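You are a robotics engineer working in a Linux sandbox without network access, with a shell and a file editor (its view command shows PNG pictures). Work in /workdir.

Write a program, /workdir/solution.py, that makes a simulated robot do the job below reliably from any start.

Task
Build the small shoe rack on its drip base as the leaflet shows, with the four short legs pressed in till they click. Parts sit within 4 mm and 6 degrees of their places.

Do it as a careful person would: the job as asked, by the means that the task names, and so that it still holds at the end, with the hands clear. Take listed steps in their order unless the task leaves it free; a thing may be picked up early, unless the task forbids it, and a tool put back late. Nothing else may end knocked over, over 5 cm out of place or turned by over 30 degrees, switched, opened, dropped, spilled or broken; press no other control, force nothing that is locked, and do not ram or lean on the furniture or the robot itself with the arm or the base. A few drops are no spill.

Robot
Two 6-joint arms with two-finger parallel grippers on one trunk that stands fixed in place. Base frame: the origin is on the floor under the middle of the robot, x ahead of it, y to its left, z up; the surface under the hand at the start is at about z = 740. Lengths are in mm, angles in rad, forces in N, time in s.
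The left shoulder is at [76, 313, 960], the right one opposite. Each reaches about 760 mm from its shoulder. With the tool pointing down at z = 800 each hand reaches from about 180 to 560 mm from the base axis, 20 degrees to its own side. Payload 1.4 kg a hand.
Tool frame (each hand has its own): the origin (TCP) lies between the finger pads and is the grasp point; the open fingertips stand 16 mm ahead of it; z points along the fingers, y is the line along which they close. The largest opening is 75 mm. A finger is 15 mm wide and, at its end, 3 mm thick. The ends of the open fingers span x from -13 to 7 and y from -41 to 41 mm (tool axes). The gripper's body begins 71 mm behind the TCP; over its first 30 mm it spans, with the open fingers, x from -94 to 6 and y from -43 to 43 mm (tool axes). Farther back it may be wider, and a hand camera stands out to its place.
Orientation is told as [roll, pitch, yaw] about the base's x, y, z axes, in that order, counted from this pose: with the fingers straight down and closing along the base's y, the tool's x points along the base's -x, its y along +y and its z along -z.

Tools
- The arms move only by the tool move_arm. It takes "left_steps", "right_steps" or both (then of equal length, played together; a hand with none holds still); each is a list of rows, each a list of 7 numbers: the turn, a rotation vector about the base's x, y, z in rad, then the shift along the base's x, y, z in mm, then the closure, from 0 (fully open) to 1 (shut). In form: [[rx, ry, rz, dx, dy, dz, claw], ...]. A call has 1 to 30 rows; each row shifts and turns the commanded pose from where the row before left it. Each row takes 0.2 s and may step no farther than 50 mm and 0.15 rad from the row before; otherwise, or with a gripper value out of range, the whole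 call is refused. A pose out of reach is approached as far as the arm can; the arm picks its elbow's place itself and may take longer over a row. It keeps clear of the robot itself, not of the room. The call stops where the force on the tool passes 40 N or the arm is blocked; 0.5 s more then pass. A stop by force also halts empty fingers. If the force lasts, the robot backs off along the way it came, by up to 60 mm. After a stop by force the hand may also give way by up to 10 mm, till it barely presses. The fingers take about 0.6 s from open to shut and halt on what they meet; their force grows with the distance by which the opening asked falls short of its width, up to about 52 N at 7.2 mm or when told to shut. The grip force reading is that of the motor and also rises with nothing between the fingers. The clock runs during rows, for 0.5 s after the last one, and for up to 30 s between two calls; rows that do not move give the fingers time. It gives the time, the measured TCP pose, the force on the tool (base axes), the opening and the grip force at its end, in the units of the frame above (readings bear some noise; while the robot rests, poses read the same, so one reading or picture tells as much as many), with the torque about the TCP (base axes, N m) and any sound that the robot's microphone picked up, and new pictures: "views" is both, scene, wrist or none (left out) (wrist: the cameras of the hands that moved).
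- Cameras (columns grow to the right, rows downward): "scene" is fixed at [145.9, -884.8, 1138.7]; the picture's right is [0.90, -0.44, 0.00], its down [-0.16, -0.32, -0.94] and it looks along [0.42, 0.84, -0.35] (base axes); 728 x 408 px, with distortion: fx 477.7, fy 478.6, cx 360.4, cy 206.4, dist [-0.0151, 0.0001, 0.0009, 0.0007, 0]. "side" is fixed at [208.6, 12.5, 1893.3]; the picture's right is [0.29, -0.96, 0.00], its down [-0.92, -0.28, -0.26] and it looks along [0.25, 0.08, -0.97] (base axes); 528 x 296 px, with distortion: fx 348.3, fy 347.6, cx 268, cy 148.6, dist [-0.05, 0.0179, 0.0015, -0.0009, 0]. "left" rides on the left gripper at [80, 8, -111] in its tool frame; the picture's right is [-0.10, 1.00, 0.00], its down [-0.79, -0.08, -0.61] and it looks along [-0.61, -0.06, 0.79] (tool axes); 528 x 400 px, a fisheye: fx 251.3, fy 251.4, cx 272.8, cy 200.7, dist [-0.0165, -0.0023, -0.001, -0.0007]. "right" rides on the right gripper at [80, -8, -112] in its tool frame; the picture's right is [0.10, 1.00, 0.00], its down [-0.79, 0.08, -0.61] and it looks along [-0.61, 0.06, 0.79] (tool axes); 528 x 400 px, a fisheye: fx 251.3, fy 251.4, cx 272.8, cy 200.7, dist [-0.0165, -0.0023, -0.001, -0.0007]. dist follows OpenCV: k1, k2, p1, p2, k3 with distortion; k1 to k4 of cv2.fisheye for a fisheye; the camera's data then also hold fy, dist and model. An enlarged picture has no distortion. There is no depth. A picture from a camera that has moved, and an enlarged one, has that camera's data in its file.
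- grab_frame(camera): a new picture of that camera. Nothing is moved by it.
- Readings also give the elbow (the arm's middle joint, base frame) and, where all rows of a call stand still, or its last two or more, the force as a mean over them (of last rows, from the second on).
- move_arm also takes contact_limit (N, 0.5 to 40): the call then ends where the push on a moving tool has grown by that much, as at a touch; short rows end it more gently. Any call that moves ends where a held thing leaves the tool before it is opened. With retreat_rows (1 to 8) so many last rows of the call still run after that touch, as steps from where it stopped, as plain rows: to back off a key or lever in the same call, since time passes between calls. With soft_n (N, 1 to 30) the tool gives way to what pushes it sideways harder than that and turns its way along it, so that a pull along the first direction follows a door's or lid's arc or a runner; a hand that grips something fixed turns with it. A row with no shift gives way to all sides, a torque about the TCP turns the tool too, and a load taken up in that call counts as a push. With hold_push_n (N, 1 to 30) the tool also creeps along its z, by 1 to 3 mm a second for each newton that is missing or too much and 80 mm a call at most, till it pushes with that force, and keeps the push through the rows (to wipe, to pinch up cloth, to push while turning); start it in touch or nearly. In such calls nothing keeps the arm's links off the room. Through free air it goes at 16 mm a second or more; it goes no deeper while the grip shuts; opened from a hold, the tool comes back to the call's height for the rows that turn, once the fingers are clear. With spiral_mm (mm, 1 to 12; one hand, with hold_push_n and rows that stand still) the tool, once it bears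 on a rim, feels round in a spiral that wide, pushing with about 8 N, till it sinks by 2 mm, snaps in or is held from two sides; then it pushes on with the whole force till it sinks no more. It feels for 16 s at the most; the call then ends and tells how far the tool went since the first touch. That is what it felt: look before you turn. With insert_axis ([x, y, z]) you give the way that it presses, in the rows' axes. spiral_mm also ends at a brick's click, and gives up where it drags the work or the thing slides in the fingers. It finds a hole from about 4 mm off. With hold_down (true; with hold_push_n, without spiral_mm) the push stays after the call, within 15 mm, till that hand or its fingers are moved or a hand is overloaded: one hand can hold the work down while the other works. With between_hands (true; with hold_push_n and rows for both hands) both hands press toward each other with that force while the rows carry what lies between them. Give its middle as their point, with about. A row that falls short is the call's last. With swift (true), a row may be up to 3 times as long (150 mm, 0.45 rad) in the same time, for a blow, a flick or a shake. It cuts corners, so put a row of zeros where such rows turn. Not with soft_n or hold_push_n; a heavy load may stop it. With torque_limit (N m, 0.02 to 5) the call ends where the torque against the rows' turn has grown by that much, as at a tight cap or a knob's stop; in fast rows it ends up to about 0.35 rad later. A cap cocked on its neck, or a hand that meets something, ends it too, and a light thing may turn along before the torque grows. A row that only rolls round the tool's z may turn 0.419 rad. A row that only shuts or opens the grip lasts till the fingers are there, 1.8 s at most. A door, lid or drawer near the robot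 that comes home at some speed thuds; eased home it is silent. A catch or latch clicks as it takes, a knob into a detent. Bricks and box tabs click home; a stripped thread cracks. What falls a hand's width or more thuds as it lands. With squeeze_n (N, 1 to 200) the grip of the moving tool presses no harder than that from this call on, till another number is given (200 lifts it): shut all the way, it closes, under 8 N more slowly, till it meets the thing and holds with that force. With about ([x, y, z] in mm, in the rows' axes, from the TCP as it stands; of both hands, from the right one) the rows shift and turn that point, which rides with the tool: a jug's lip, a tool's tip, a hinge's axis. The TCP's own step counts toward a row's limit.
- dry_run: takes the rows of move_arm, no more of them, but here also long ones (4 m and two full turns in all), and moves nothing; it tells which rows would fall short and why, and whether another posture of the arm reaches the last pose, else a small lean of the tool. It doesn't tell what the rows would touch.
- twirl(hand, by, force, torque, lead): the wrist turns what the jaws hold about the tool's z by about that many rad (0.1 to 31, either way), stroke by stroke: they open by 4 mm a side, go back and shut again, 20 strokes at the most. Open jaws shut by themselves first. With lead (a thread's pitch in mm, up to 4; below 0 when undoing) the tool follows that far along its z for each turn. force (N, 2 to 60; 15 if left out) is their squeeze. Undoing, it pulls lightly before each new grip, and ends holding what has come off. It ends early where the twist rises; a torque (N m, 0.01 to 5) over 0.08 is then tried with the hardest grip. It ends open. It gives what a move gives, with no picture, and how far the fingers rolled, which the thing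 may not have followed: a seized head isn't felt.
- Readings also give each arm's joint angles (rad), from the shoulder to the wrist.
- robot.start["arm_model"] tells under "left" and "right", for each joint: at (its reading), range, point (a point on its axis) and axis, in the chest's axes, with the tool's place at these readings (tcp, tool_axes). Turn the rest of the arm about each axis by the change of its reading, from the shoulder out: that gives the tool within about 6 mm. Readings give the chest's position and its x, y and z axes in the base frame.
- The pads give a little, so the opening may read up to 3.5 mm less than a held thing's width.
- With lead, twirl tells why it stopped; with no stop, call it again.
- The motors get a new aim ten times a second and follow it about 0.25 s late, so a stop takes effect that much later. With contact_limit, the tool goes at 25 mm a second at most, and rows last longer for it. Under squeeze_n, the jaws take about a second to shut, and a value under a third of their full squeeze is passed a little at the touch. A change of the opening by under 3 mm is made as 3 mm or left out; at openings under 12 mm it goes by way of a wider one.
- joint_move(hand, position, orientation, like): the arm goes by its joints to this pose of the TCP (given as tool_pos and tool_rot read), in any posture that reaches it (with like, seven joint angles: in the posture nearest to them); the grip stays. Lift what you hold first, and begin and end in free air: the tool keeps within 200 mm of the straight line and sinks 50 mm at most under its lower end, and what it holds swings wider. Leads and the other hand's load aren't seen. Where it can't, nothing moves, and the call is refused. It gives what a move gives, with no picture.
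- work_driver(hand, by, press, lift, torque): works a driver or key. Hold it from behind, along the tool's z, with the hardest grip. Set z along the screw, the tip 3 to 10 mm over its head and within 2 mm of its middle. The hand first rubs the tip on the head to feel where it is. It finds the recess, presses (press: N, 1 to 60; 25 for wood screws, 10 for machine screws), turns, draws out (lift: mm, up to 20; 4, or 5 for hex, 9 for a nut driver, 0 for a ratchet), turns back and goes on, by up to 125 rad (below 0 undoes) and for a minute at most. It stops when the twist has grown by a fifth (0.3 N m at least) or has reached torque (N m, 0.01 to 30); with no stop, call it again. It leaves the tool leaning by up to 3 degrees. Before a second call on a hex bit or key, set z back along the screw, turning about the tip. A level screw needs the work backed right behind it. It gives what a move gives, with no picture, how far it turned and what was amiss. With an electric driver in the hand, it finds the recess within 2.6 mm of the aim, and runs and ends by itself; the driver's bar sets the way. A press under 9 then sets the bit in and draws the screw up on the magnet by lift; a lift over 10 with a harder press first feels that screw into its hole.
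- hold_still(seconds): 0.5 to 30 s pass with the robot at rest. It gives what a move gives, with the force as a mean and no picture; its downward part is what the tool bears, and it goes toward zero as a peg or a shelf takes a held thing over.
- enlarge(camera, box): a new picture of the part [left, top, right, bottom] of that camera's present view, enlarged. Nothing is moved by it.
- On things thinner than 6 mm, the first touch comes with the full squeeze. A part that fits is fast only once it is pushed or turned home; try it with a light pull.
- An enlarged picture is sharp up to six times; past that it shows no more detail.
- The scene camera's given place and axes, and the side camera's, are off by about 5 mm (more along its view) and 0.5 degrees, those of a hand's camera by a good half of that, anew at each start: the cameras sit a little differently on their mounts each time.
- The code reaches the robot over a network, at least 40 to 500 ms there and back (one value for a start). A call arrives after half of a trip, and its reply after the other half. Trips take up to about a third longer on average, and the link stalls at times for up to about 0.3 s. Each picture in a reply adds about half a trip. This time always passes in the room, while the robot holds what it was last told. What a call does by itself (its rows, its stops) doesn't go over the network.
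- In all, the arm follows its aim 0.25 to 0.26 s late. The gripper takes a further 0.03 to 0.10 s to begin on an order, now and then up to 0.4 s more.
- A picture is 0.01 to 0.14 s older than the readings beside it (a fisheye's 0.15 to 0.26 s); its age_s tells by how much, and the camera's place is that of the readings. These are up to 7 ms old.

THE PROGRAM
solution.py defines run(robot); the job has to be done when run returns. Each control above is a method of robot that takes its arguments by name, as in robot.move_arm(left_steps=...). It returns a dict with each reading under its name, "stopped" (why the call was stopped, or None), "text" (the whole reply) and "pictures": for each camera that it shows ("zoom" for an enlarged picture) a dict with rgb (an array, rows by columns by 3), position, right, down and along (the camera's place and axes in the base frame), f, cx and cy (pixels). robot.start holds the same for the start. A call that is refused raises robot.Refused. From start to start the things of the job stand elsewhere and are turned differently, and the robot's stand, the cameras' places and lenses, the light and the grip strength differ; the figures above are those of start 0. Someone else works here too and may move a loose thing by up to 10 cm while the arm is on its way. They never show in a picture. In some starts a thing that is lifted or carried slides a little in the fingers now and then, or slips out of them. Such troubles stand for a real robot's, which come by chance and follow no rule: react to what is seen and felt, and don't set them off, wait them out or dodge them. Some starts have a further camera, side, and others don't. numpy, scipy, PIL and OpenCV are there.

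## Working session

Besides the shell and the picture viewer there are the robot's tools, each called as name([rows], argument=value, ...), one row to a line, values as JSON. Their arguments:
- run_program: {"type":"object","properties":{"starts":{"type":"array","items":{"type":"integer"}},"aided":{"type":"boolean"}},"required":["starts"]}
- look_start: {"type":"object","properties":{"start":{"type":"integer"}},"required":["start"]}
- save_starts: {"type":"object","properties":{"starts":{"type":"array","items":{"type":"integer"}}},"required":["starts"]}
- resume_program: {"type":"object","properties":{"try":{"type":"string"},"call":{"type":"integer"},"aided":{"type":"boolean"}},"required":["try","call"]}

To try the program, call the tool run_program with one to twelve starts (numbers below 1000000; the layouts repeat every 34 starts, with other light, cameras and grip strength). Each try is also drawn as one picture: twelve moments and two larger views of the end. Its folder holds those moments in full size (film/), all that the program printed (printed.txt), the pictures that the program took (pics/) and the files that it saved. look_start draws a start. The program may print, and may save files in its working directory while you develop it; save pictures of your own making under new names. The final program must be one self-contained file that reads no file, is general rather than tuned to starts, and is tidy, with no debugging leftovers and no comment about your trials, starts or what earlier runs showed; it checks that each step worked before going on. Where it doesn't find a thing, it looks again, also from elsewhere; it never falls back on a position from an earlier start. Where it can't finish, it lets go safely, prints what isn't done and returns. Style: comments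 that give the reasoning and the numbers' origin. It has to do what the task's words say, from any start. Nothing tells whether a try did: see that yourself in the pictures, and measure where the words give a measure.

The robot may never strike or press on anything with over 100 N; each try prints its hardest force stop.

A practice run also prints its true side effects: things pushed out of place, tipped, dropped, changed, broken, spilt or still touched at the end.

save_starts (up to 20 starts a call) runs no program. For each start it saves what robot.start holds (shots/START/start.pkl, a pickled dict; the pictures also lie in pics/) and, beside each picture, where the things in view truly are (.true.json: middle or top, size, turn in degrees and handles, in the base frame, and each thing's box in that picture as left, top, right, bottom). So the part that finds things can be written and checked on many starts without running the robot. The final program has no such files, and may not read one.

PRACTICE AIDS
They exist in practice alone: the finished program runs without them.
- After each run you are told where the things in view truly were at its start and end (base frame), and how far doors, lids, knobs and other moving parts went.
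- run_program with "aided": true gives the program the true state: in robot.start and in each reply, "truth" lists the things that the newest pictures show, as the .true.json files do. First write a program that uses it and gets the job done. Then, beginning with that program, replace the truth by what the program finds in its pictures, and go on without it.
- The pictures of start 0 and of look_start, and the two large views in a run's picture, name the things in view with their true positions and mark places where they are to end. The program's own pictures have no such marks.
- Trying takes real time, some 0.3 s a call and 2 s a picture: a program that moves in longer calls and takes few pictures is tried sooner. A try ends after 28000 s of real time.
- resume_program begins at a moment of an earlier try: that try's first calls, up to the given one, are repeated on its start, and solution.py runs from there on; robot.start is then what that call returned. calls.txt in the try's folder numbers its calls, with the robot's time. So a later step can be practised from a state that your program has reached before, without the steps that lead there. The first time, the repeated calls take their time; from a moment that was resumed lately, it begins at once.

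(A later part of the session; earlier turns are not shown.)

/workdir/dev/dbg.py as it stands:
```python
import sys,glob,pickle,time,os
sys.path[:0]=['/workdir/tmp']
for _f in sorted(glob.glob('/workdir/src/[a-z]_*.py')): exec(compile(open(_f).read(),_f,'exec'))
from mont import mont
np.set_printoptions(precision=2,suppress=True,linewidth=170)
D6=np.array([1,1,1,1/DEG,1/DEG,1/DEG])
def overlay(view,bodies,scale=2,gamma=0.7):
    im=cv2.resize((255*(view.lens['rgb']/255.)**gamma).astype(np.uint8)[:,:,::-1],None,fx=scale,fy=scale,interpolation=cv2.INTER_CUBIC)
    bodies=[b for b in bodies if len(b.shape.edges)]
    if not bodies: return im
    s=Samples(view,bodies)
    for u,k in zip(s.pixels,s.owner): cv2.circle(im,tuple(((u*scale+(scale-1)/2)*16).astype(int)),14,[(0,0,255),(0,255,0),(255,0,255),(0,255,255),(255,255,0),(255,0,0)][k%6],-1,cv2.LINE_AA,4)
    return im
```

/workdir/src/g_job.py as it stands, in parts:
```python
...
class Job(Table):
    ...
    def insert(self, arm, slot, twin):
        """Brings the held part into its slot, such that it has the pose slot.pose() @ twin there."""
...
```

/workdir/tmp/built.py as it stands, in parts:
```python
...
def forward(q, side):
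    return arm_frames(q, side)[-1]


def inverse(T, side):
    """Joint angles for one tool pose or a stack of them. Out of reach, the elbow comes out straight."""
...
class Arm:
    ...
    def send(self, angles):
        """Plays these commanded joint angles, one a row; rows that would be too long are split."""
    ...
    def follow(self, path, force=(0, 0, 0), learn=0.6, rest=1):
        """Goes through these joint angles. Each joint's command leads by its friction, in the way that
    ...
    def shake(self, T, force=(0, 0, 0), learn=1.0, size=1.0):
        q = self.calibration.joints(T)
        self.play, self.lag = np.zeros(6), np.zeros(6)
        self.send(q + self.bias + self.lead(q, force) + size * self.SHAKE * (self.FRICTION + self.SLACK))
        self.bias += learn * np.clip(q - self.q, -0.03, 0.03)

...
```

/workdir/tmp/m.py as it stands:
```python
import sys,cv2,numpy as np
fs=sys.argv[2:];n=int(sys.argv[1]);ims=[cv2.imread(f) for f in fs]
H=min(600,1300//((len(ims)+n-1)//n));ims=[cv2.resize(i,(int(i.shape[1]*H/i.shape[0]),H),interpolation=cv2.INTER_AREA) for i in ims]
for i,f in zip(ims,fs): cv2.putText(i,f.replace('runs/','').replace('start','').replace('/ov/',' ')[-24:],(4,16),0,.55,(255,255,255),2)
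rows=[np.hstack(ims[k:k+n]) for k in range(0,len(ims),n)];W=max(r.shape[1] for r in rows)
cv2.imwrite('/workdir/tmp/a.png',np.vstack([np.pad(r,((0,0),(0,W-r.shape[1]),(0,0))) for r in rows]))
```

View /workdir/tmp/a.png

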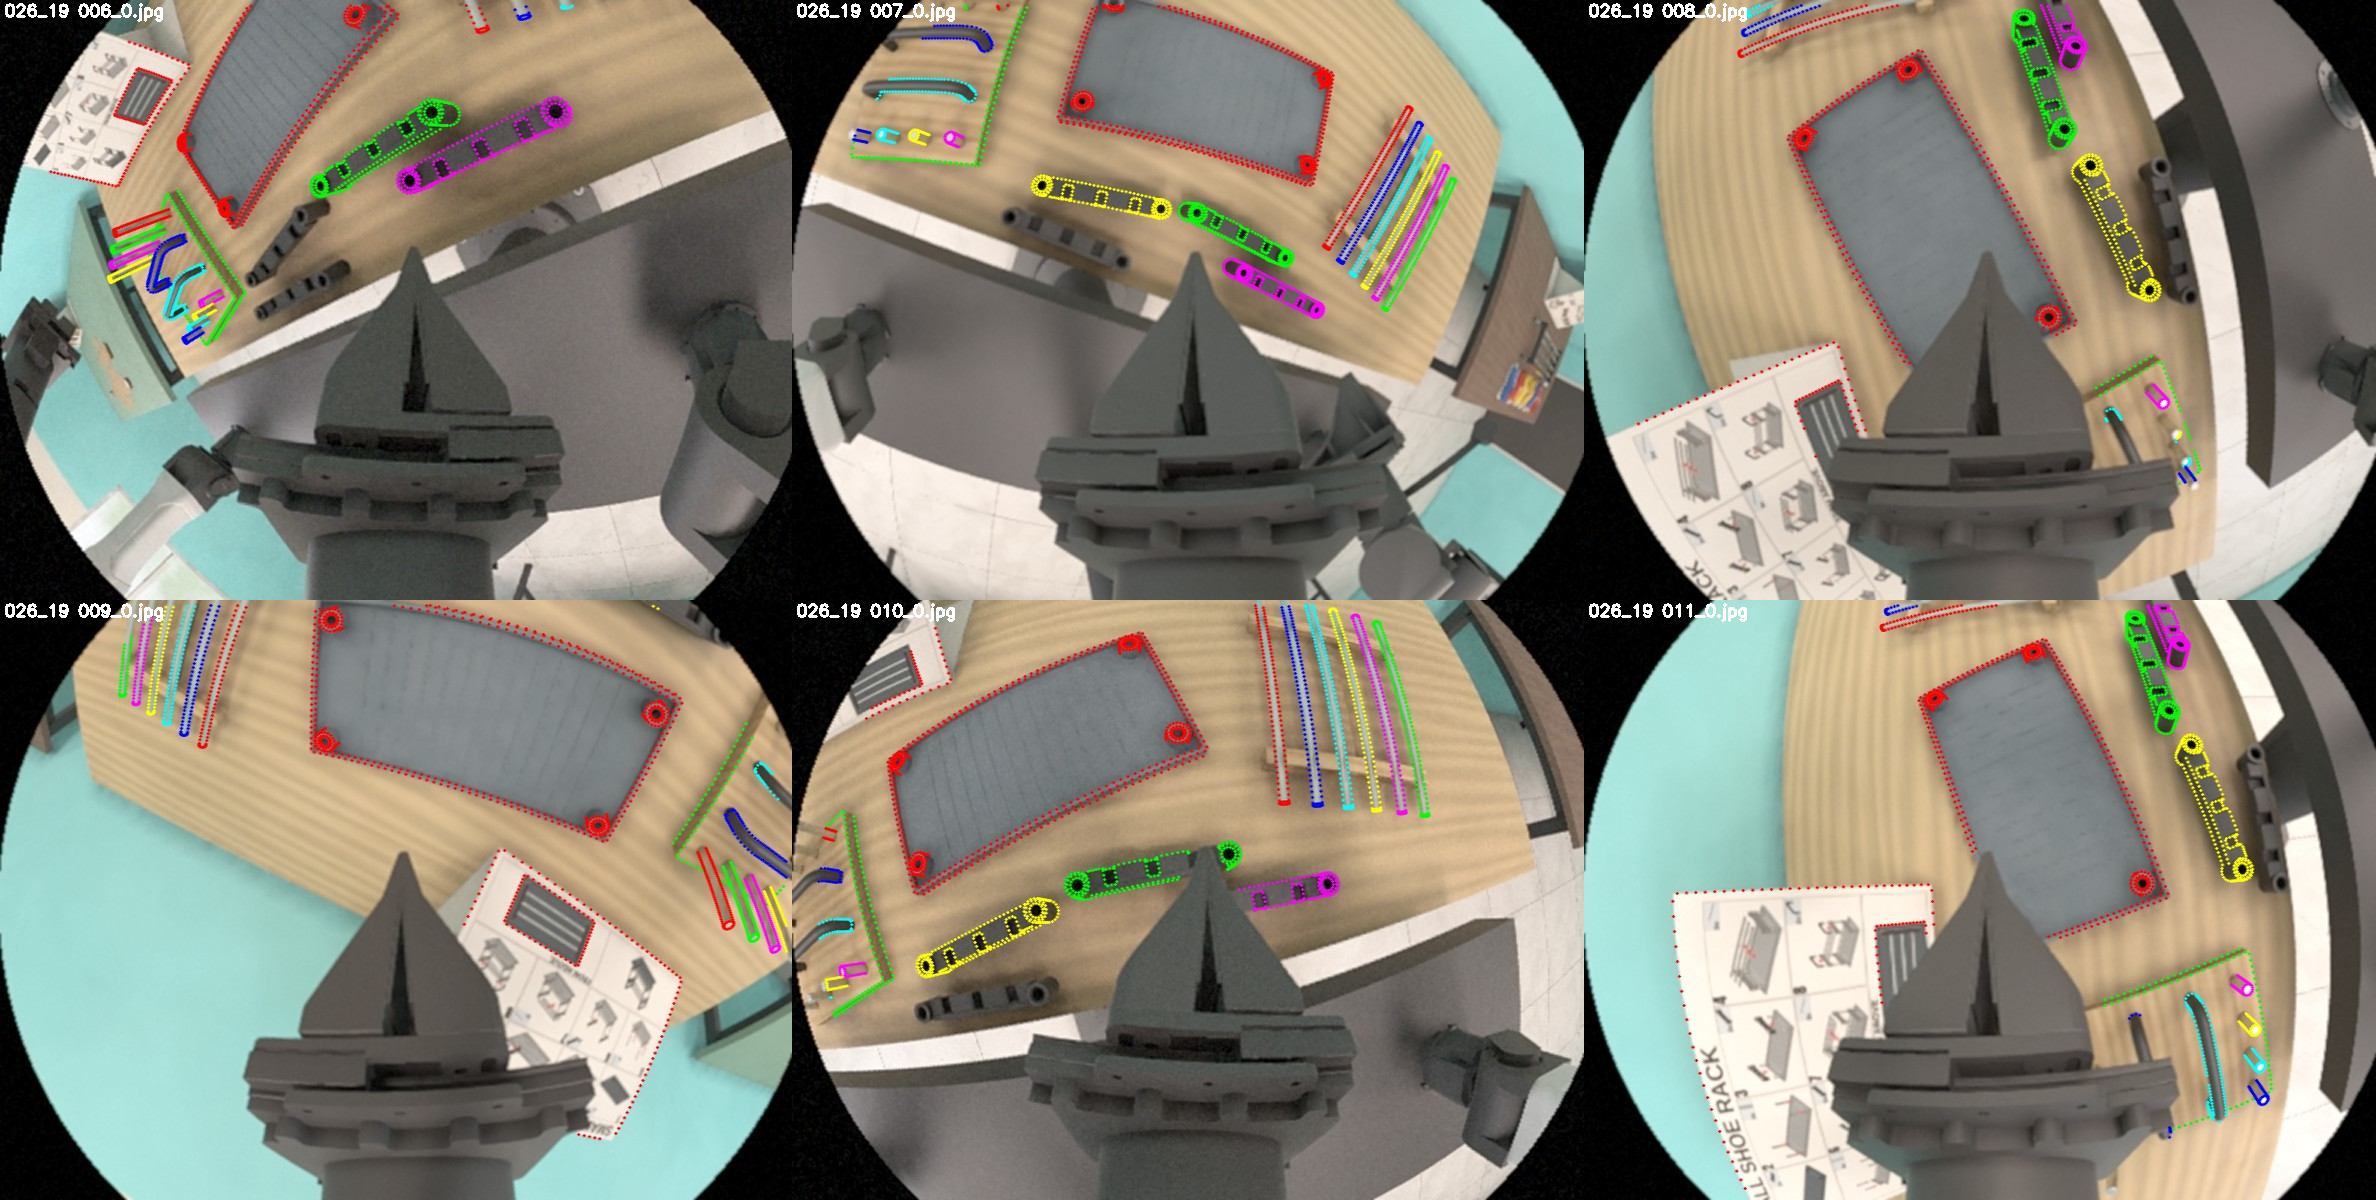

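```bash
cd /workdir && grep -nE "^==|PLACED|Trying" runs/026_start43/printed.txt | cut -c1-170 | head -50; n=$(grep -n "Trying anew" runs/026_start43/printed.txt | head -1 | cut -d: -f1); sed -n "$((n-42)),$((n+14))p" runs/026_start43/printed.txt | grep -v "find " | cut -c1-260
```

```text
167:== leg cost 0.8 left [ 0.  0. 42.] z[ 0.64  0.   -0.77] 
197:== leg cost 5.7 left [ 0.  0. 51.] z[ 0.64  0.   -0.77] HANDOVER [500.   0. 900.] z[ 0.84 -0.48 -0.26] [ 0.  0. 51.] z[ 0.77  0.   -0.64]
221:== leg cost 0.8 right [ 0.  0. 51.] z[ 0.77  0.   -0.64] 
244:== leg cost 0.8 left [ 0.  0. 42.] z[ 0.64  0.   -0.77] 
275:== leg cost 0.8 left [ 0.  0. 42.] z[ 0.64  0.   -0.77] 
308:== bar cost 3.3 left [ 0.  0. 27.] z[ 0.    0.5  -0.87] 
340:    * PLACED bar 0.73 [0.1 0.2 0.9] [0.3 0.2 0.3]
342:== bar cost 3.8 right [  0. -20.  27.] z[ 0.   -0.5  -0.87] 
375:    * PLACED bar 0.77 [0.5 0.2 0.5] [ 0.3  0.2 -0.1]
377:== rod cost 0.8 right [-0. -1.  3.] z[ 0.    0.34 -0.94] 
434:    * PLACED rod 0.70 [-0.4  0.1  0.7] [0.6 0.1 0.4]
436:== rod cost 0.8 right [-0. -1.  3.] z[ 0.    0.5  -0.87] 
494:    * PLACED rod 0.73 [ 0.4 -1.1 -0.2] [ 0.4 -1.1  0.3]
496:== rod cost 0.8 right [-0. -1.  3.] z[ 0.    0.5  -0.87] 
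530:    * PLACED rod 0.62 [-0.4 -1.9 -0.4] [ 0.3 -1.9 -0.1]
532:== post cost 0.8 left [ 0.  0. 94.] z[ 0.77  0.   -0.64] 
564:    * PLACED post 0.86 [0.2 0.3 3.2]
566:== post cost 2.2 left [  0.   0. 110.] z[ 0.98  0.   -0.17] 
593:    * PLACED post 0.96 [ 0.  -0.   1.7]
595:== post cost 0.8 left [ 0.  0. 94.] z[ 0.77  0.   -0.64] 
626:    * PLACED post 0.87 [-0.2  0.2 -0.8]
628:== post cost 0.8 left [ 0.  0. 94.] z[ 0.77  0.   -0.64] 
660:    * PLACED post 0.86 [-0.  -0.2  0.2]
662:== bar cost 4.6 left [ 0.  0. 27.] z[ 0.    0.5  -0.87] 
725:Trying anew: the left arm fell short.
727:Trying anew: the left arm was stopped: stopped in row 1 (left hand): the arm was blocked; the commanded pose is now the measured one.
730:== restage bar cost 0.7 left [ 0.  0. 27.] z[ 0.    0.5  -0.87] -> [358.  75.] 180
732:Trying anew: the left arm was stopped: stopped in row 30 (left hand): the arm was blocked; the commanded pose is now the measured one.
734:== restage bar cost 0.7 left [ 0.  0. 27.] z[ 0.    0.5  -0.87] -> [358.  75.] 180
736:Trying anew: the left arm was stopped: stopped in row 14 (left hand): the arm was blocked; the commanded pose is now the measured one.
738:== restage bar cost 0.7 left [ 0.  0. 27.] z[ 0.    0.5  -0.87] -> [358.  75.] 180
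749:Trying anew: the left arm fell short.
752:== restage bar cost 0.7 left [ 0.  0. 27.] z[ 0.    0.5  -0.87] -> [358.  75.] 180
762:Trying anew: the bar stands elsewhere than it seemed.
764:== restage bar cost 0.8 left [ 0.  0. 27.] z[ 0.    0.5  -0.87] -> [433.  25.] 180
769:Trying anew: the left arm fell short.
771:== restage bar cost 0.8 left [ 0.  0. 27.] z[ 0.    0.5  -0.87] -> [433.  25.] 180
776:Trying anew: the left arm fell short.
778:== restage bar cost 0.8 left [ 0.  0. 27.] z[ 0.    0.5  -0.87] -> [433.  25.] 180
783:Trying anew: the left arm fell short.
785:== restage bar cost 0.8 left [ 0.  0. 27.] z[ 0.    0.5  -0.87] -> [433.  25.] 180
790:Trying anew: the left arm fell short.
792:== restage bar cost 0.8 left [ 0.  0. 27.] z[ 0.    0.5  -0.87] -> [433.  25.] 180
797:Trying anew: the left arm fell short.
799:== restage bar cost 0.8 left [ 0.  0. 27.] z[ 0.    0.5  -0.87] -> [432.  25.] 180
804:Trying anew: the left arm fell short.
806:== restage bar cost 0.8 left [ 0.  0. 27.] z[ 0.    0.5  -0.87] -> [432.  25.] 180
811:Trying anew: the left arm fell short.
813:== restage bar cost 0.8 left [ 0.  0. 27.] z[ 0.    0.5  -0.87] -> [432.  25.] 180
824:Trying anew: the left arm fell short.
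    [453] shake l [583.3 177.5 981.6] err [-5.9 2.1 -5.7 0.1 1.4 0.2] F [ 2. -0.  1.] ()
    [454] shake l [583.3 177.5 981.6] err [-5.1 1.1 -7.7 0.4 1.2 -0.1] F [-3.  0.  3.] ()
  [456] look53 x2 l[0.6 0.9 1.3 -0.0 -0.1 0.1] r[0.8 0.5 -0.6 0.3 0.0 0.1] post:0.90[-0.1 -0.0 0.0 -0.6 0.7 -0.1] post:0.92[0.1 0.2 0.2 -0.1 0.1 -0.1] base:0.81[-0.2 -0.0 0.0 0.0 0.0 -0.1] held 0.72[2.3 -0.2 5.1 -0.0 -3.6 -0.1] 2.5s
    * bar [-1.3 -5.8 21.8] [-1.1 -5.9 18.8] -> [-2.4 -5.2 20.8] [-3.5 -5.2 20.4]
    [457] line l [583.8 176.6 982.6] err [-5.5 2.0 -7.1 0.3 0.1 -0.0] F [ 2. -1.  6.] 
    [458] shake l [583.8 176.6 982.6] err [-6.0 0.9 -8.3 0.4 0.1 0.1] F [ 1. -0.  9.] ()
    [459] shake l [583.8 176.6 982.6] err [-5.7 1.0 -8.2 0.1 0.3 -0.0] F [ 2. -1.  9.] ()
    [460] shake l [583.8 176.6 982.6] err [-6.8 3.2 -9.1 0.1 0.5 -0.1] F [ 1. -0. 10.] ()
    [461] line l [583.8 176.6 965.6] err [0.3 -0.6 6.7 -0.2 -0.4 0.0] F [ 0.  0. 16.] 
    [462] shake l [583.8 176.6 969.3] err [-0.2 -1.3 2.2 -0.2 -0.3 -0.1] F [-3.  1. 15.] ((0, 0, -3),)
    [463] shake l [583.8 176.6 968.5] err [0.7 -0.6 2.2 -0.5 -0.3 -0.1] F [-3.  1. 15.] ((0, 0, -5),)
    [464] shake l [583.8 176.6 967.7] err [2.5 -3.3 0.9 -0.9 -0.3 0.1] F [-2. -0. 19.] ((0, 0, -7),)
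  [466] look54 x2 l[1.4 0.8 4.6 -0.2 -0.9 0.1] r[-0.4 0.9 0.3 0.1 -0.1 0.1] post:0.86[0.0 -0.0 -0.1 -2.0 3.5 -0.1] post:0.88[0.1 0.1 -0.1 -3.7 2.8 -0.0] base:0.59[-0.2 -0.1 0.0 0.0 0.0 -0.0] held 0.75[2.3 -0.1 4.1 -0.1 -2.4 -0.1] 2.5s
    * in [-3.  -3.1 19.6] [-5.4 -3.1 19.6]
    [468] line l [586.5 171.5 987.7] err [-5.3 -0.4 -14.3 -0.2 0.5 -0.1] F [-3. -0.  6.] 
    [469] shake l [590.5 169.2 987.7] err [-12.2 2.1 -33.5 1.3 2.6 0.1] F [ 0. -0.  8.] ()
    [469] open r 0 -> 0.0 [0.0 0.0 0.0 0.0 0.0 0.0]
    [470] go r [568.8 44.6 1021.1] err [1.5 0.5 2.0 0.2 -0.0 -0.2] q [0.56 0.78 0.78 0.64 0.29 0.57] t 1126.3
  [474] look55 x4 l[1.3 0.1 0.5 0.0 -0.4 0.0] r[0.3 0.8 1.0 0.1 0.2 0.1] post:0.74[-0.0 -0.4 -0.1 3.0 -3.6 0.0] post:0.81[0.4 -0.7 -0.1 4.9 -1.0 0.0] base:0.67[0.0 0.5 0.0 0.0 0.0 0.0] held 0.75[2.4 -0.2 4.7 -0.5 -4.6 -0.0] 4.3s
    * bar [ -2.1 -13.7   3.7] [ -2.5 -13.8  -2.7] -> [-0.5 -1.4  0.5] [ 4.8 -1.5  0.4]
    [475] line l [581.1 174.5 982.3] err [-5.9 2.0 -28.2 0.4 1.2 -0.3] F [-3.  1.  5.] 
    [476] shake l [581.1 174.5 982.3] err [-5.5 2.3 -28.4 0.4 1.3 -0.1] F [ 3. -0. 12.] ()
    [477] shake l [581.1 174.5 982.3] err [-6.7 1.6 -29.3 0.4 1.4 -0.0] F [ 3.  0. 15.] ()
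    [478] shake l [581.1 174.5 982.3] err [-8.0 1.6 -30.5 0.5 1.4 -0.0] F [-2.  1. 13.] ()
  [481] look56 x3 l[1.3 0.9 2.0 0.2 -0.3 -0.0] r[0.5 -1.7 -0.5 0.2 -0.0 -0.0] post:0.79[-0.1 -0.6 -0.0 3.2 -1.4 0.0] post:0.84[0.0 -0.7 0.0 2.1 -1.1 0.0] base:0.65[-0.1 0.2 0.0 0.0 0.0 0.0] held 0.74[1.8 -0.1 4.3 -0.6 -5.9 0.1] 2.9s
    * bar [-1.9 -8.8 -0.8] [-1.9 -8.8 -4.2] -> [-0.4  0.2 -0.2] [0.6 0.2 0.4]
    [482] line l [574.2 177.6 981.7] err [-1.3 0.6 -28.5 0.5 -0.1 -0.1] F [ 5. -0. 15.] 
    [483] shake l [574.2 177.6 981.7] err [-1.0 -0.3 -29.2 0.4 0.1 -0.1] F [-0.  2. 14.] ()
    [484] shake l [574.2 177.6 981.7] err [-3.6 0.4 -31.7 0.3 0.2 -0.1] F [ 4.  1. 19.] ()
    [485] shake l [574.2 177.6 981.7] err [-3.5 0.6 -32.3 0.2 0.3 -0.2] F [ 3. -0. 20.] ()
  [488] look57 x3 l[2.5 0.5 2.3 0.1 -0.5 0.1] r[0.3 -0.7 -0.4 0.1 0.1 -0.0] post:0.81[0.2 -1.2 0.1 0.5 -0.2 -0.1] post:0.85[-0.1 -1.0 0.1 0.4 -0.5 -0.1] base:0.54[-0.1 1.4 0.0 0.0 0.0 -0.1] held 0.73[1.6 0.0 2.3 -0.7 -5.9 0.2] 2.9s
    * bar [-0.9 -3.6 -3.9] [-0.5 -3.6 -4.7] -> [-0.3  0.6 -0.4] [-1.   0.6  0.1]
Trying anew: the left arm fell short.
   [491] !! stopped in row 1 (left hand): the arm was blocked; the commanded pose is now the measured one
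Trying anew: the left arm was stopped: stopped in row 1 (left hand): the arm was blocked; the commanded pose is now the measured one.
    [493] line l [586.6 176.9 989.6] err [-8.2 2.8 -23.6 0.2 1.1 0.0] F [ 4. -0. -1.] 
CHECKPOINT call 494 t 1170.1 pics 115 cpu 148
== restage bar cost 0.7 left [ 0.  0. 27.] z[ 0.    0.5  -0.87] -> [358.  75.] 180
   [495] !! heard: thud | stopped in row 30 (left hand): the arm was blocked; the commanded pose is now the measured one
Trying anew: the left arm was stopped: stopped in row 30 (left hand): the arm was blocked; the commanded pose is now the measured one.
CHECKPOINT call 497 t 1182.7 pics 115 cpu 151
== restage bar cost 0.7 left [ 0.  0. 27.] z[ 0.    0.5  -0.87] -> [358.  75.] 180
   [498] !! stopped in row 14 (left hand): the arm was blocked; the commanded pose is now the measured one
Trying anew: the left arm was stopped: stopped in row 14 (left hand): the arm was blocked; the commanded pose is now the measured one.
CHECKPOINT call 500 t 1189.6 pics 115 cpu 152
== restage bar cost 0.7 left [ 0.  0. 27.] z[ 0.    0.5  -0.87] -> [358.  75.] 180
    [501] go l [357.6 74.5 805.8] err [-9.7 -13.6 4.2 -4.1 3.4 -0.6] q [-0.59  0.48  1.95  0.47 -0.45 -0.97] t 1193.3
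```

View /workdir/runs/026_start43/film.png

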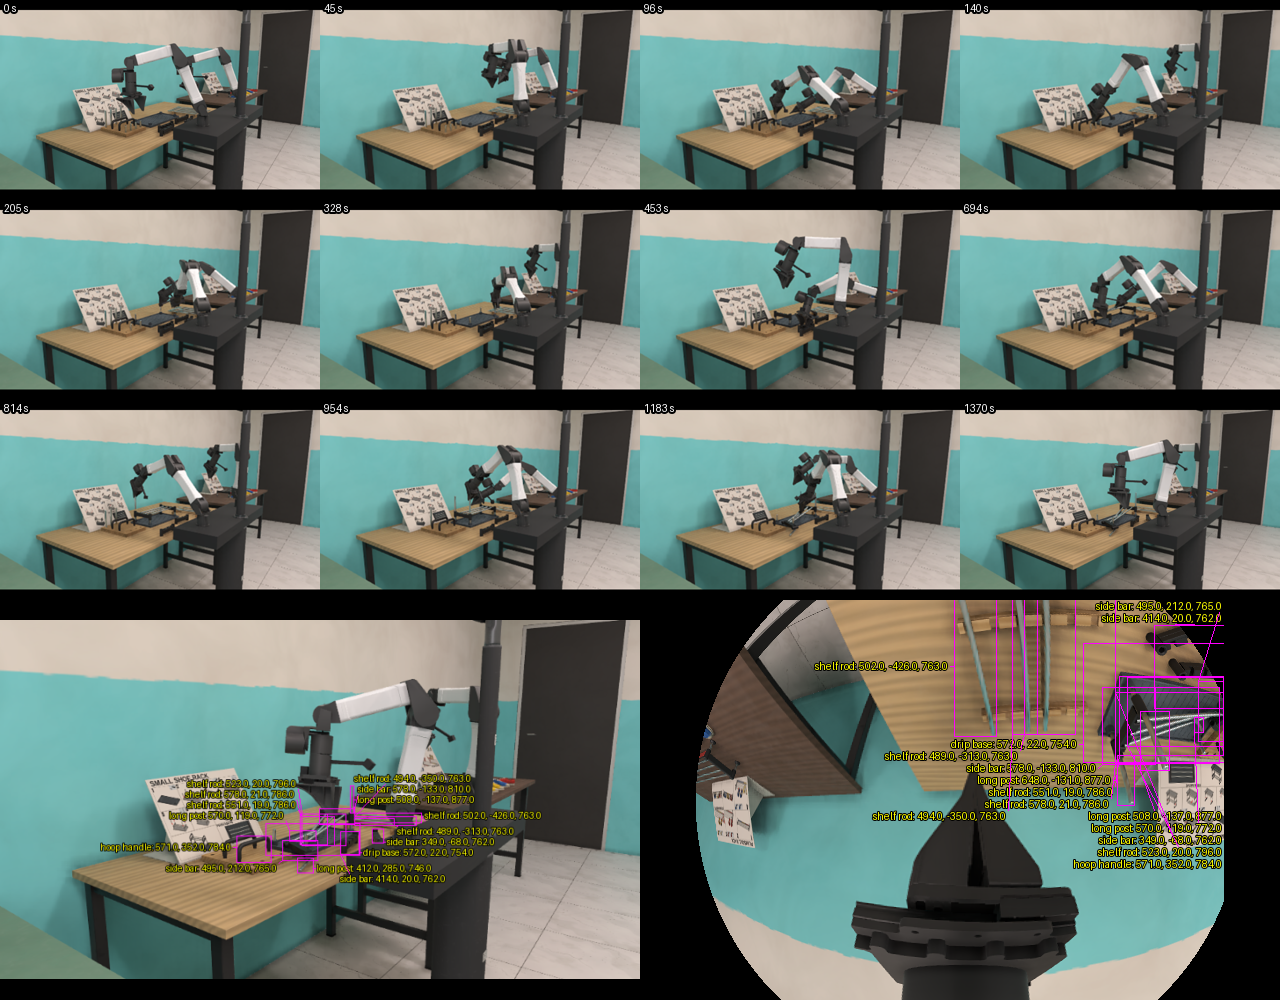

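```bash
cd /workdir && sed -n "662,686p" runs/026_start43/printed.txt | grep -v "find " | cut -c1-290; ls runs/026_start43/; grep -nE "^ *(449|45[0-9]|46[0-9])\b" runs/026_start43/calls.txt | cut -c1-200 | head; python3 tmp/m.py 3 runs/026_start43/ov/05[2345]_[01].jpg
```

```text
== bar cost 4.6 left [ 0.  0. 27.] z[ 0.    0.5  -0.87] 
    [434] open l 36 -> 35.5 [-0.0 -0.4 0.0 -0.0 0.0 -0.1]
    [436] go l [338.2 214.8 813.1] err [0.7 -1.6 4.1 0.2 0.3 -0.1] q [-0.41  0.55  1.84  1.13  0.4   2.  ] t 1047.6
  [438] look51 x2 l[2.4 -0.9 -2.4 -0.3 -0.5 0.0] bar:0.84[-0.9 0.1 0.0 0.0 0.0 -0.5] base:0.75[0.0 0.1 0.0 0.0 0.0 0.0] 1.9s
    [439] line l [337.1 214.8 813.1] err [1.0 -0.8 0.9 0.0 0.0 0.1] F [ 2. -2. -1.] 
    [440] line l [335.5 220.5 790.5] err [1.0 -0.8 -0.2 0.0 0.0 -0.1] F [ 0. -1.  0.] 
    [441] line l [333.0 227.1 766.9] err [-1.0 0.1 0.6 0.1 0.1 -0.1] F [-1. -1.  1.] 
    [442] open l 0 -> 21.2 [0.1 0.4 0.2 0.1 -0.0 -0.0]
    [443] line l [332.1 227.6 803.7] err [-0.1 0.6 -0.9 -0.0 -0.0 -0.1] F [ 1.  0. -2.] 
    [445] go l [582.4 176.2 983.6] err [0.7 3.6 1.3 -0.1 -0.3 0.2] q [-0.25  0.86  0.61  1.13  0.12  0.16] t 1065.9
    [446] shake l [582.4 176.2 983.6] err [-1.1 1.6 -6.4 0.1 0.5 -0.0] F [ 1. -0. -0.] ()
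    [446] open r 0 -> 0.0 [0.0 0.0 0.0 0.0 0.0 0.0]
    [447] go r [437.9 88.2 1009.9] err [0.1 -2.0 0.2 0.0 0.0 0.2] q [0.75 0.48 1.29 0.5  0.22 0.15] t 1074.3
  [450] look52 x3 l[1.6 -1.6 0.4 -0.0 0.2 -0.1] r[-0.8 0.2 1.1 -0.2 0.2 0.1] post:0.82[0.4 1.0 -3.1 -0.7 -0.7 -0.1] post:0.90[-0.4 0.4 0.7 0.2 -0.2 -0.1] base:0.61[0.1 -0.2 0.0 0.0 0.0 -0.1] held 0.72[2.2 -0.1 4.0 -0.0 -2.6 -0.1] 3.8s
    * bar [-1.7 -1.3 28.2] [-1.6 -1.3 27. ] -> [ 1.   0.9 21.4] [ 1.6  0.8 26.7]
    [451] line l [583.3 177.5 981.6] err [-4.7 0.2 -2.7 -0.0 0.5 -0.2] F [-4.  0. -2.] 
    [452] shake l [583.3 177.5 981.6] err [-5.2 0.8 -3.5 0.4 1.0 -0.0] F [-2.  0. -2.] ()
    [453] shake l [583.3 177.5 981.6] err [-5.9 2.1 -5.7 0.1 1.4 0.2] F [ 2. -0.  1.] ()
    [454] shake l [583.3 177.5 981.6] err [-5.1 1.1 -7.7 0.4 1.2 -0.1] F [-3.  0.  3.] ()
calls.txt
ck
film
film.png
ov
pics
printed.txt
solution.py
449:449 1074.8 s grab_frame
450:450 1075.3 s enlarge
451:451 1079.6 s move_arm
452:452 1082.8 s move_arm
453:453 1086.1 s move_arm
454:454 1089.3 s move_arm
455:455 1089.3 s grab_frame
456:456 1089.8 s enlarge
457:457 1093.4 s move_arm
458:458 1096.6 s move_arm
```

View /workdir/tmp/a.png

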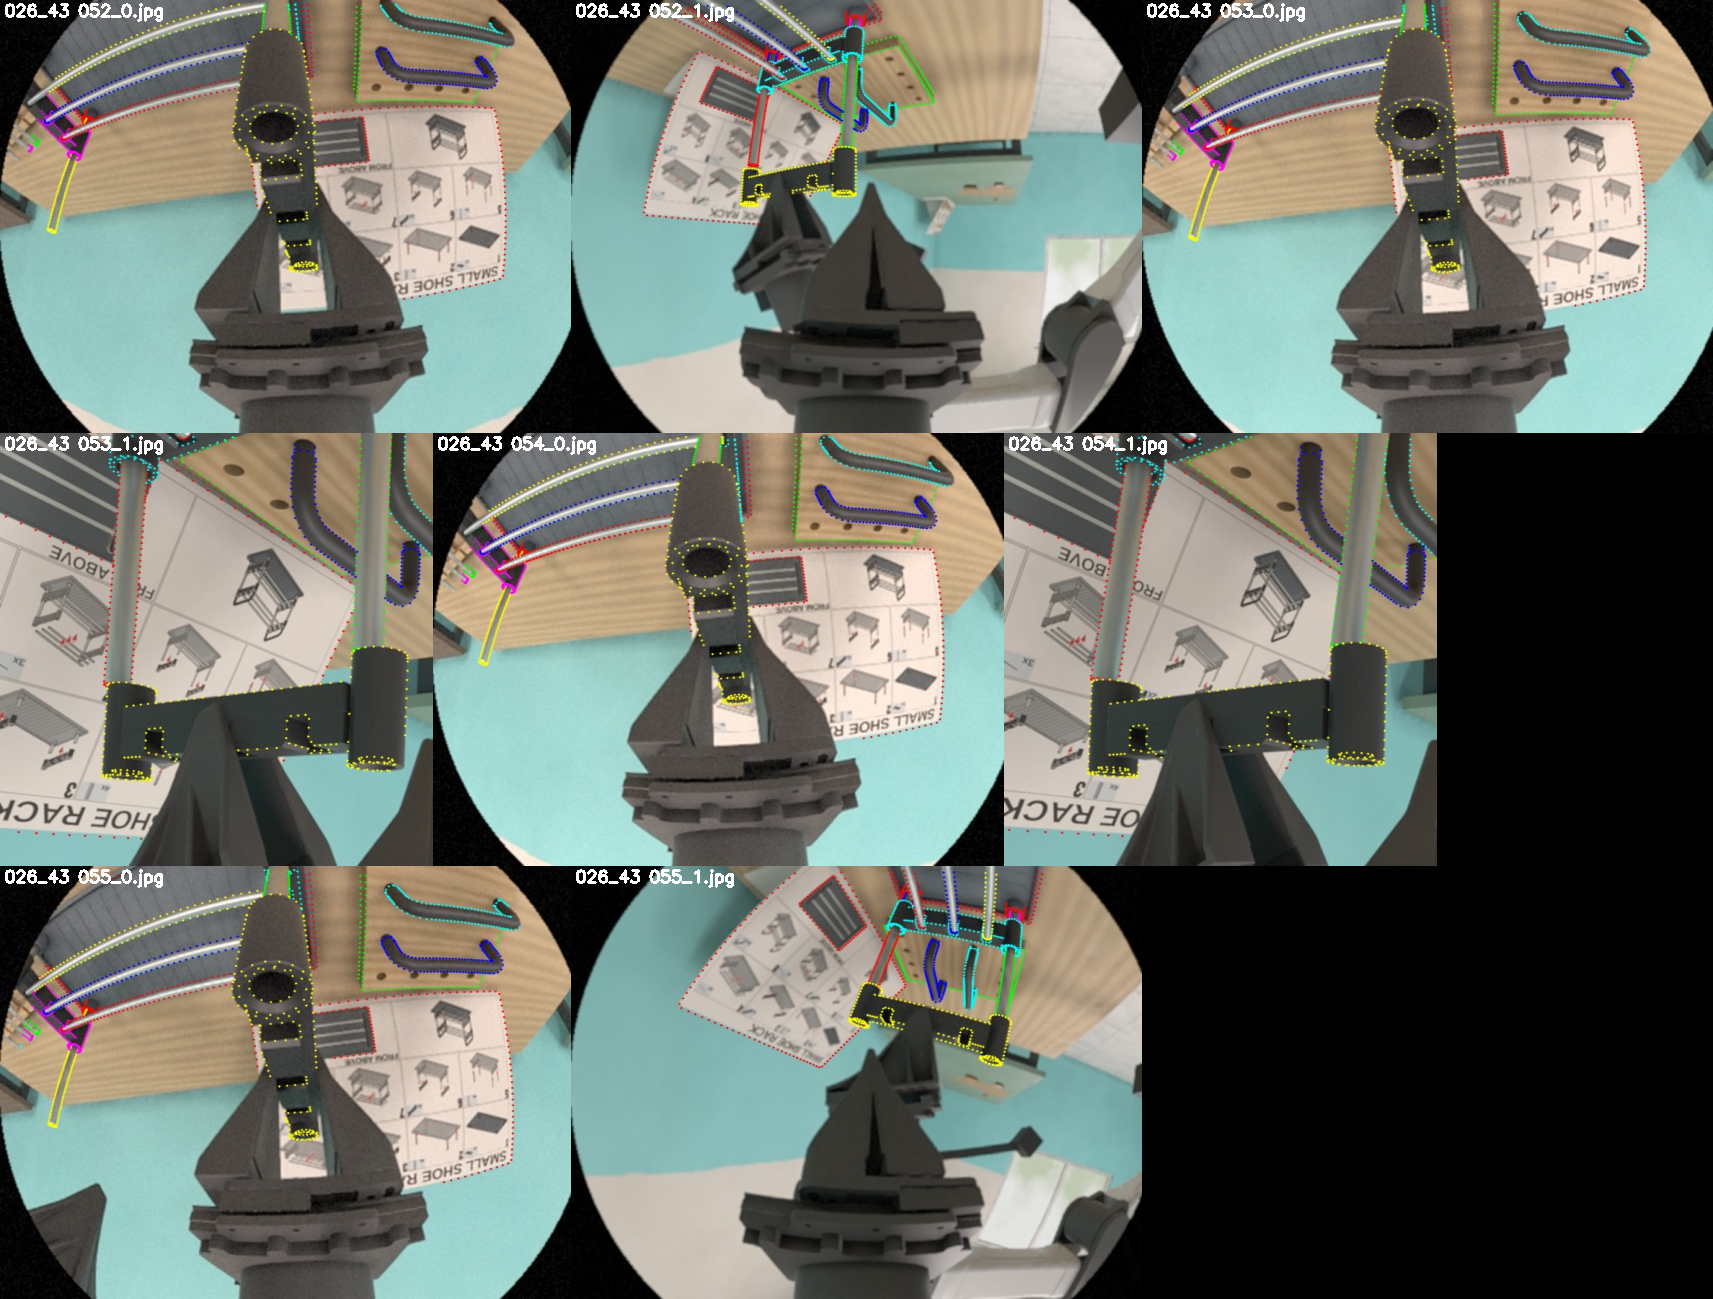

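```bash
cd /workdir && cat > solution.py <<'E'
import sys;sys.path.insert(0,'/workdir/dev')
from wrap import *
def run(robot):
    np.set_printoptions(precision=3,suppress=True,linewidth=200)
    arm=Arm(robot,'left')
    def tgt(e): return np.array([0.8,0.86-(e-0.61)*0.62,e,1.13-(e-0.61)*0.38,0.12,0.16])
    q0=arm.q.copy();up=q0+[0,-0.3,0,0,0,0]
    arm.send(list(np.linspace(q0,up,6))+list(np.linspace(up,tgt(1.2),20)))
    for e in [1.2,0.9,0.8,0.7,0.65,0.6,0.55,0.5,0.45,0.4,0.35,0.3]:
        q=tgt(e);st=inverse(arm.command,'left')
        arm.send(list(np.linspace(st,q,5))+list(q+arm.SHAKE*(arm.FRICTION+arm.SLACK)))
        print(e,'read-cmd',arm.q-q,'cart',way(forward(q,'left'),forward(arm.q,'left'))[:3].round(1),np.round(arm.reply['left_joint angles'],3),[l for l in arm.reply['text'].split('\n') if not l.startswith(('time','left','right','chest'))])
    arm.send(list(np.linspace(tgt(.3),tgt(.9),10)))
    for e in (0.8,0.7,0.61,0.55):
        arm.bias[:]=0;q=tgt(e);arm.follow(np.linspace(arm.q,q,6),rest=2);print('go',e,arm.q-q,'bias',arm.bias)
        for _ in range(4):
            arm.shake(forward(q,'left'));print('   shake',arm.q-q,way(forward(q,'left'),forward(arm.q,'left'))[:3].round(1),'bias',arm.bias)
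E
```

```text
(no output)
```

run_program(starts=[43], aided=true)

```text
start 43: the program ran to its end; ended at 119 s after 34 calls; force stops 0; side effects: none; picture: runs/027_start43/film.png
truly, at the start (base frame, mm): drip base middle [584.0, 23.0, 754.0], turned -91.0 degrees; long post middle [697.0, 423.0, 811.0], turned -90.0 degrees; long post middle [697.0, 376.0, 811.0], turned -90.0 degrees; long post middle [697.0, 329.0, 811.0], turned -90.0 degrees; long post middle [697.0, 283.0, 811.0], turned -90.0 degrees; side bar middle [341.0, 227.0, 762.0], turned 4.0 degrees; side bar middle [331.0, -37.0, 762.0], turned -168.0 degrees; shelf rod middle [481.0, -237.0, 763.0], turned 6.0 degrees; shelf rod middle [485.0, -275.0, 763.0], turned 6.0 degrees; shelf rod middle [489.0, -313.0, 763.0], turned 6.0 degrees; side bar middle [388.0, 174.0, 762.0], turned 178.0 degrees; side bar middle [401.0, -55.0, 762.0], turned -5.0 degrees; shelf rod middle [494.0, -350.0, 763.0], turned 6.0 degrees; shelf rod middle [498.0, -388.0, 763.0], turned 6.0 degrees; shelf rod middle [502.0, -426.0, 763.0], turned 6.0 degrees; hoop handle middle [572.0, 352.0, 784.0], turned 0.0 degrees
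truly, at the end (base frame, mm): drip base middle [584.0, 23.0, 754.0], turned -91.0 degrees; long post middle [697.0, 423.0, 811.0], turned -90.0 degrees; long post middle [697.0, 376.0, 811.0], turned -90.0 degrees; long post middle [697.0, 329.0, 811.0], turned -90.0 degrees; long post middle [697.0, 283.0, 811.0], turned -90.0 degrees; side bar middle [341.0, 227.0, 762.0], turned 4.0 degrees; side bar middle [331.0, -37.0, 762.0], turned -168.0 degrees; shelf rod middle [481.0, -237.0, 763.0], turned 6.0 degrees; shelf rod middle [485.0, -275.0, 763.0], turned 6.0 degrees; shelf rod middle [489.0, -313.0, 763.0], turned 6.0 degrees; side bar middle [388.0, 174.0, 762.0], turned 178.0 degrees; side bar middle [401.0, -55.0, 762.0], turned -5.0 degrees; shelf rod middle [494.0, -350.0, 763.0], turned 6.0 degrees; shelf rod middle [498.0, -388.0, 763.0], turned 6.0 degrees; shelf rod middle [502.0, -426.0, 763.0], turned 6.0 degrees; hoop handle middle [572.0, 352.0, 784.0], turned 0.0 degrees
  -0.1  4.4] [-0.799  0.997  0.     0.382  1.21   1.691  0.157] []
0.3 read-cmd [-0.001 -0.034  0.04  -0.025 -0.002 -0.005] cart [ 0.8 -0.1  8.2] [-0.799  1.018  0.     0.34   1.222  1.689  0.155] []
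go 0.8 [ 0.001  0.     0.004 -0.003 -0.004 -0.001] bias [-0.    -0.    -0.003  0.002  0.002  0.001]
   shake [ 0.001 -0.003  0.008 -0.002 -0.004 -0.004] [-0.7 -0.5 -0.8] bias [-0.002  0.003 -0.01   0.004  0.005  0.005]
   shake [-0.002  0.002  0.004 -0.008  0.     0.002] [ 1.6  0.2 -1.6] bias [ 0.     0.001 -0.014  0.012  0.005  0.003]
   shake [ 0.001 -0.001 -0.002  0.001 -0.     0.002] [-0.2  0.2  1.2] bias [-0.001  0.002 -0.012  0.011  0.005  0.001]
   shake [ 0.003  0.001 -0.01   0.009  0.003 -0.005] [-1.8  1.   2. ] bias [-0.003  0.001 -0.002  0.001  0.002  0.006]
go 0.7 [-0.002 -0.006  0.013 -0.004 -0.005 -0.   ] bias [ 0.001  0.004 -0.008  0.002  0.003  0.   ]
   shake [ 0.     0.002 -0.004 -0.004 -0.001 -0.004] [0.8 1.2 0.5] bias [ 0.     0.002 -0.004  0.006  0.004  0.004]
   shake [-0.     0.002  0.005 -0.001  0.002 -0.001] [-0.5 -0.4 -3. ] bias [ 0.001 -0.001 -0.01   0.006  0.003  0.005]
   shake [ 0.003 -0.    -0.003 -0.004 -0.001  0.002] [0.1 1.8 1.4] bias [-0.002 -0.001 -0.007  0.01   0.003  0.003]
   shake [-0.001 -0.     0.018 -0.005  0.001 -0.   ] [-0.7 -1.5 -5.2] bias [-0.    -0.001 -0.025  0.015  0.002  0.003]
go 0.61 [-0.001  0.007 -0.007  0.    -0.002 -0.002] bias [ 0.001 -0.004  0.004 -0.     0.     0.   ]
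   shake [ 0.001  0.003  0.018 -0.011  0.001 -0.004] [-0.6  0.5 -6.6] bias [-0.    -0.007 -0.014  0.011 -0.     0.004]
   shake [-0.002 -0.007 -0.013  0.009 -0.001 -0.   ] [ 0.6 -1.1  7.2] bias [ 0.002  0.    -0.002  0.002  0.001  0.004]
   shake [ 0.001  0.001  0.007 -0.005  0.001 -0.002] [-0.5  0.8 -2.1] bias [ 0.001 -0.    -0.009  0.008 -0.     0.006]
   shake [-0.001 -0.008  0.016 -0.006 -0.001  0.005] [-0.3 -1.4 -0.8] bias [ 0.001  0.007 -0.025  0.014  0.001  0.001]
go 0.55 [ 0.001 -0.023  0.05  -0.025  0.    -0.006] bias [-0.     0.014 -0.018  0.015 -0.     0.003]
   shake [-0.001  0.014 -0.012  0.015 -0.    -0.   ] [-0.8 -1.3 -4.8] bias [ 0.     0.    -0.006  0.     0.     0.004]
   shake [-0.002 -0.001  0.01  -0.009  0.002 -0.002] [ 0.7 -0.  -2.3] bias [ 0.002  0.001 -0.017  0.009 -0.002  0.006]
   shake [ 0.002 -0.001  0.008 -0.    -0.003  0.003] [-0.9 -0.6 -2. ] bias [ 0.001  0.002 -0.025  0.009  0.002  0.003]
   shake [ 0.     0.005 -0.007 -0.006  0.     0.   ] [ 1.6  1.8 -0.2] bias [ 0.    -0.003 -0.018  0.015  0.002  0.003]
```

```bash
cd /workdir && head -13 runs/027_start43/printed.txt; cat tmp/../runs/026_start43/printed.txt | grep -E "shake l \[58" | head -3
```

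```text
1.2 read-cmd [ 0.     0.002  0.003 -0.004  0.002 -0.001] cart [ 0.   0.6 -1.4] [-0.799  0.496  0.     1.204  0.901  1.693  0.159] []
0.9 read-cmd [ 0.001 -0.003  0.015 -0.008 -0.001 -0.001] cart [-1.1 -0.4 -3. ] [-0.801  0.677  0.     0.915  1.012  1.688  0.157] []
0.8 read-cmd [-0.001 -0.001  0.013 -0.009 -0.    -0.   ] cart [ 0.5 -0.6 -3. ] [-0.799  0.74   0.     0.813  1.049  1.689  0.159] []
0.7 read-cmd [ 0.001 -0.005  0.009 -0.004 -0.004  0.001] cart [-0.3 -0.4  0.1] [-0.801  0.801  0.     0.707  1.093  1.686  0.161] []
0.65 read-cmd [ 0.001 -0.011  0.029 -0.017 -0.004  0.   ] cart [-0.5 -0.7 -2.4] [-0.801  0.826  0.     0.675  1.1    1.686  0.161] []
0.6 read-cmd [-0.002 -0.006  0.023 -0.014  0.    -0.001] cart [ 0.5 -0.8 -3.3] [-0.798  0.859  0.     0.627  1.119  1.691  0.159] []
0.55 read-cmd [ 0.    -0.008  0.004 -0.004 -0.002 -0.003] cart [ 0.2 -0.   3. ] [-0.799  0.892  0.     0.55   1.152  1.689  0.157] []
0.5 read-cmd [ 0.    -0.01   0.044 -0.028 -0.004 -0.002] cart [ 0.3 -0.2 -6.7] [-0.801  0.918  0.     0.546  1.141  1.688  0.159] []
0.45 read-cmd [ 0.001 -0.004 -0.    -0.    -0.005 -0.004] cart [-0.   0.   2.4] [-0.801  0.956  0.     0.447  1.194  1.686  0.157] []
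0.4 read-cmd [ 0.003 -0.009  0.018 -0.012 -0.003 -0.005] cart [-0.7  1.  -0. ] [-0.803  0.977  0.     0.428  1.192  1.688  0.155] []
0.35 read-cmd [-0.001 -0.027  0.039 -0.023  0.001 -0.003] cart [-0.  -0.1  4.4] [-0.799  0.997  0.     0.382  1.21   1.691  0.157] []
0.3 read-cmd [-0.001 -0.034  0.04  -0.025 -0.002 -0.005] cart [ 0.8 -0.1  8.2] [-0.799  1.018  0.     0.34   1.222  1.689  0.155] []
go 0.8 [ 0.001  0.     0.004 -0.003 -0.004 -0.001] bias [-0.    -0.    -0.003  0.002  0.002  0.001]
    [155] shake l [581.0 176.6 849.3] err [-1.6 0.9 -2.7 0.1 0.3 -0.0] F [ 0.  0. -0.] ()
    [446] shake l [582.4 176.2 983.6] err [-1.1 1.6 -6.4 0.1 0.5 -0.0] F [ 1. -0. -0.] ()
    [452] shake l [583.3 177.5 981.6] err [-5.2 0.8 -3.5 0.4 1.0 -0.0] F [-2.  0. -2.] ()
```

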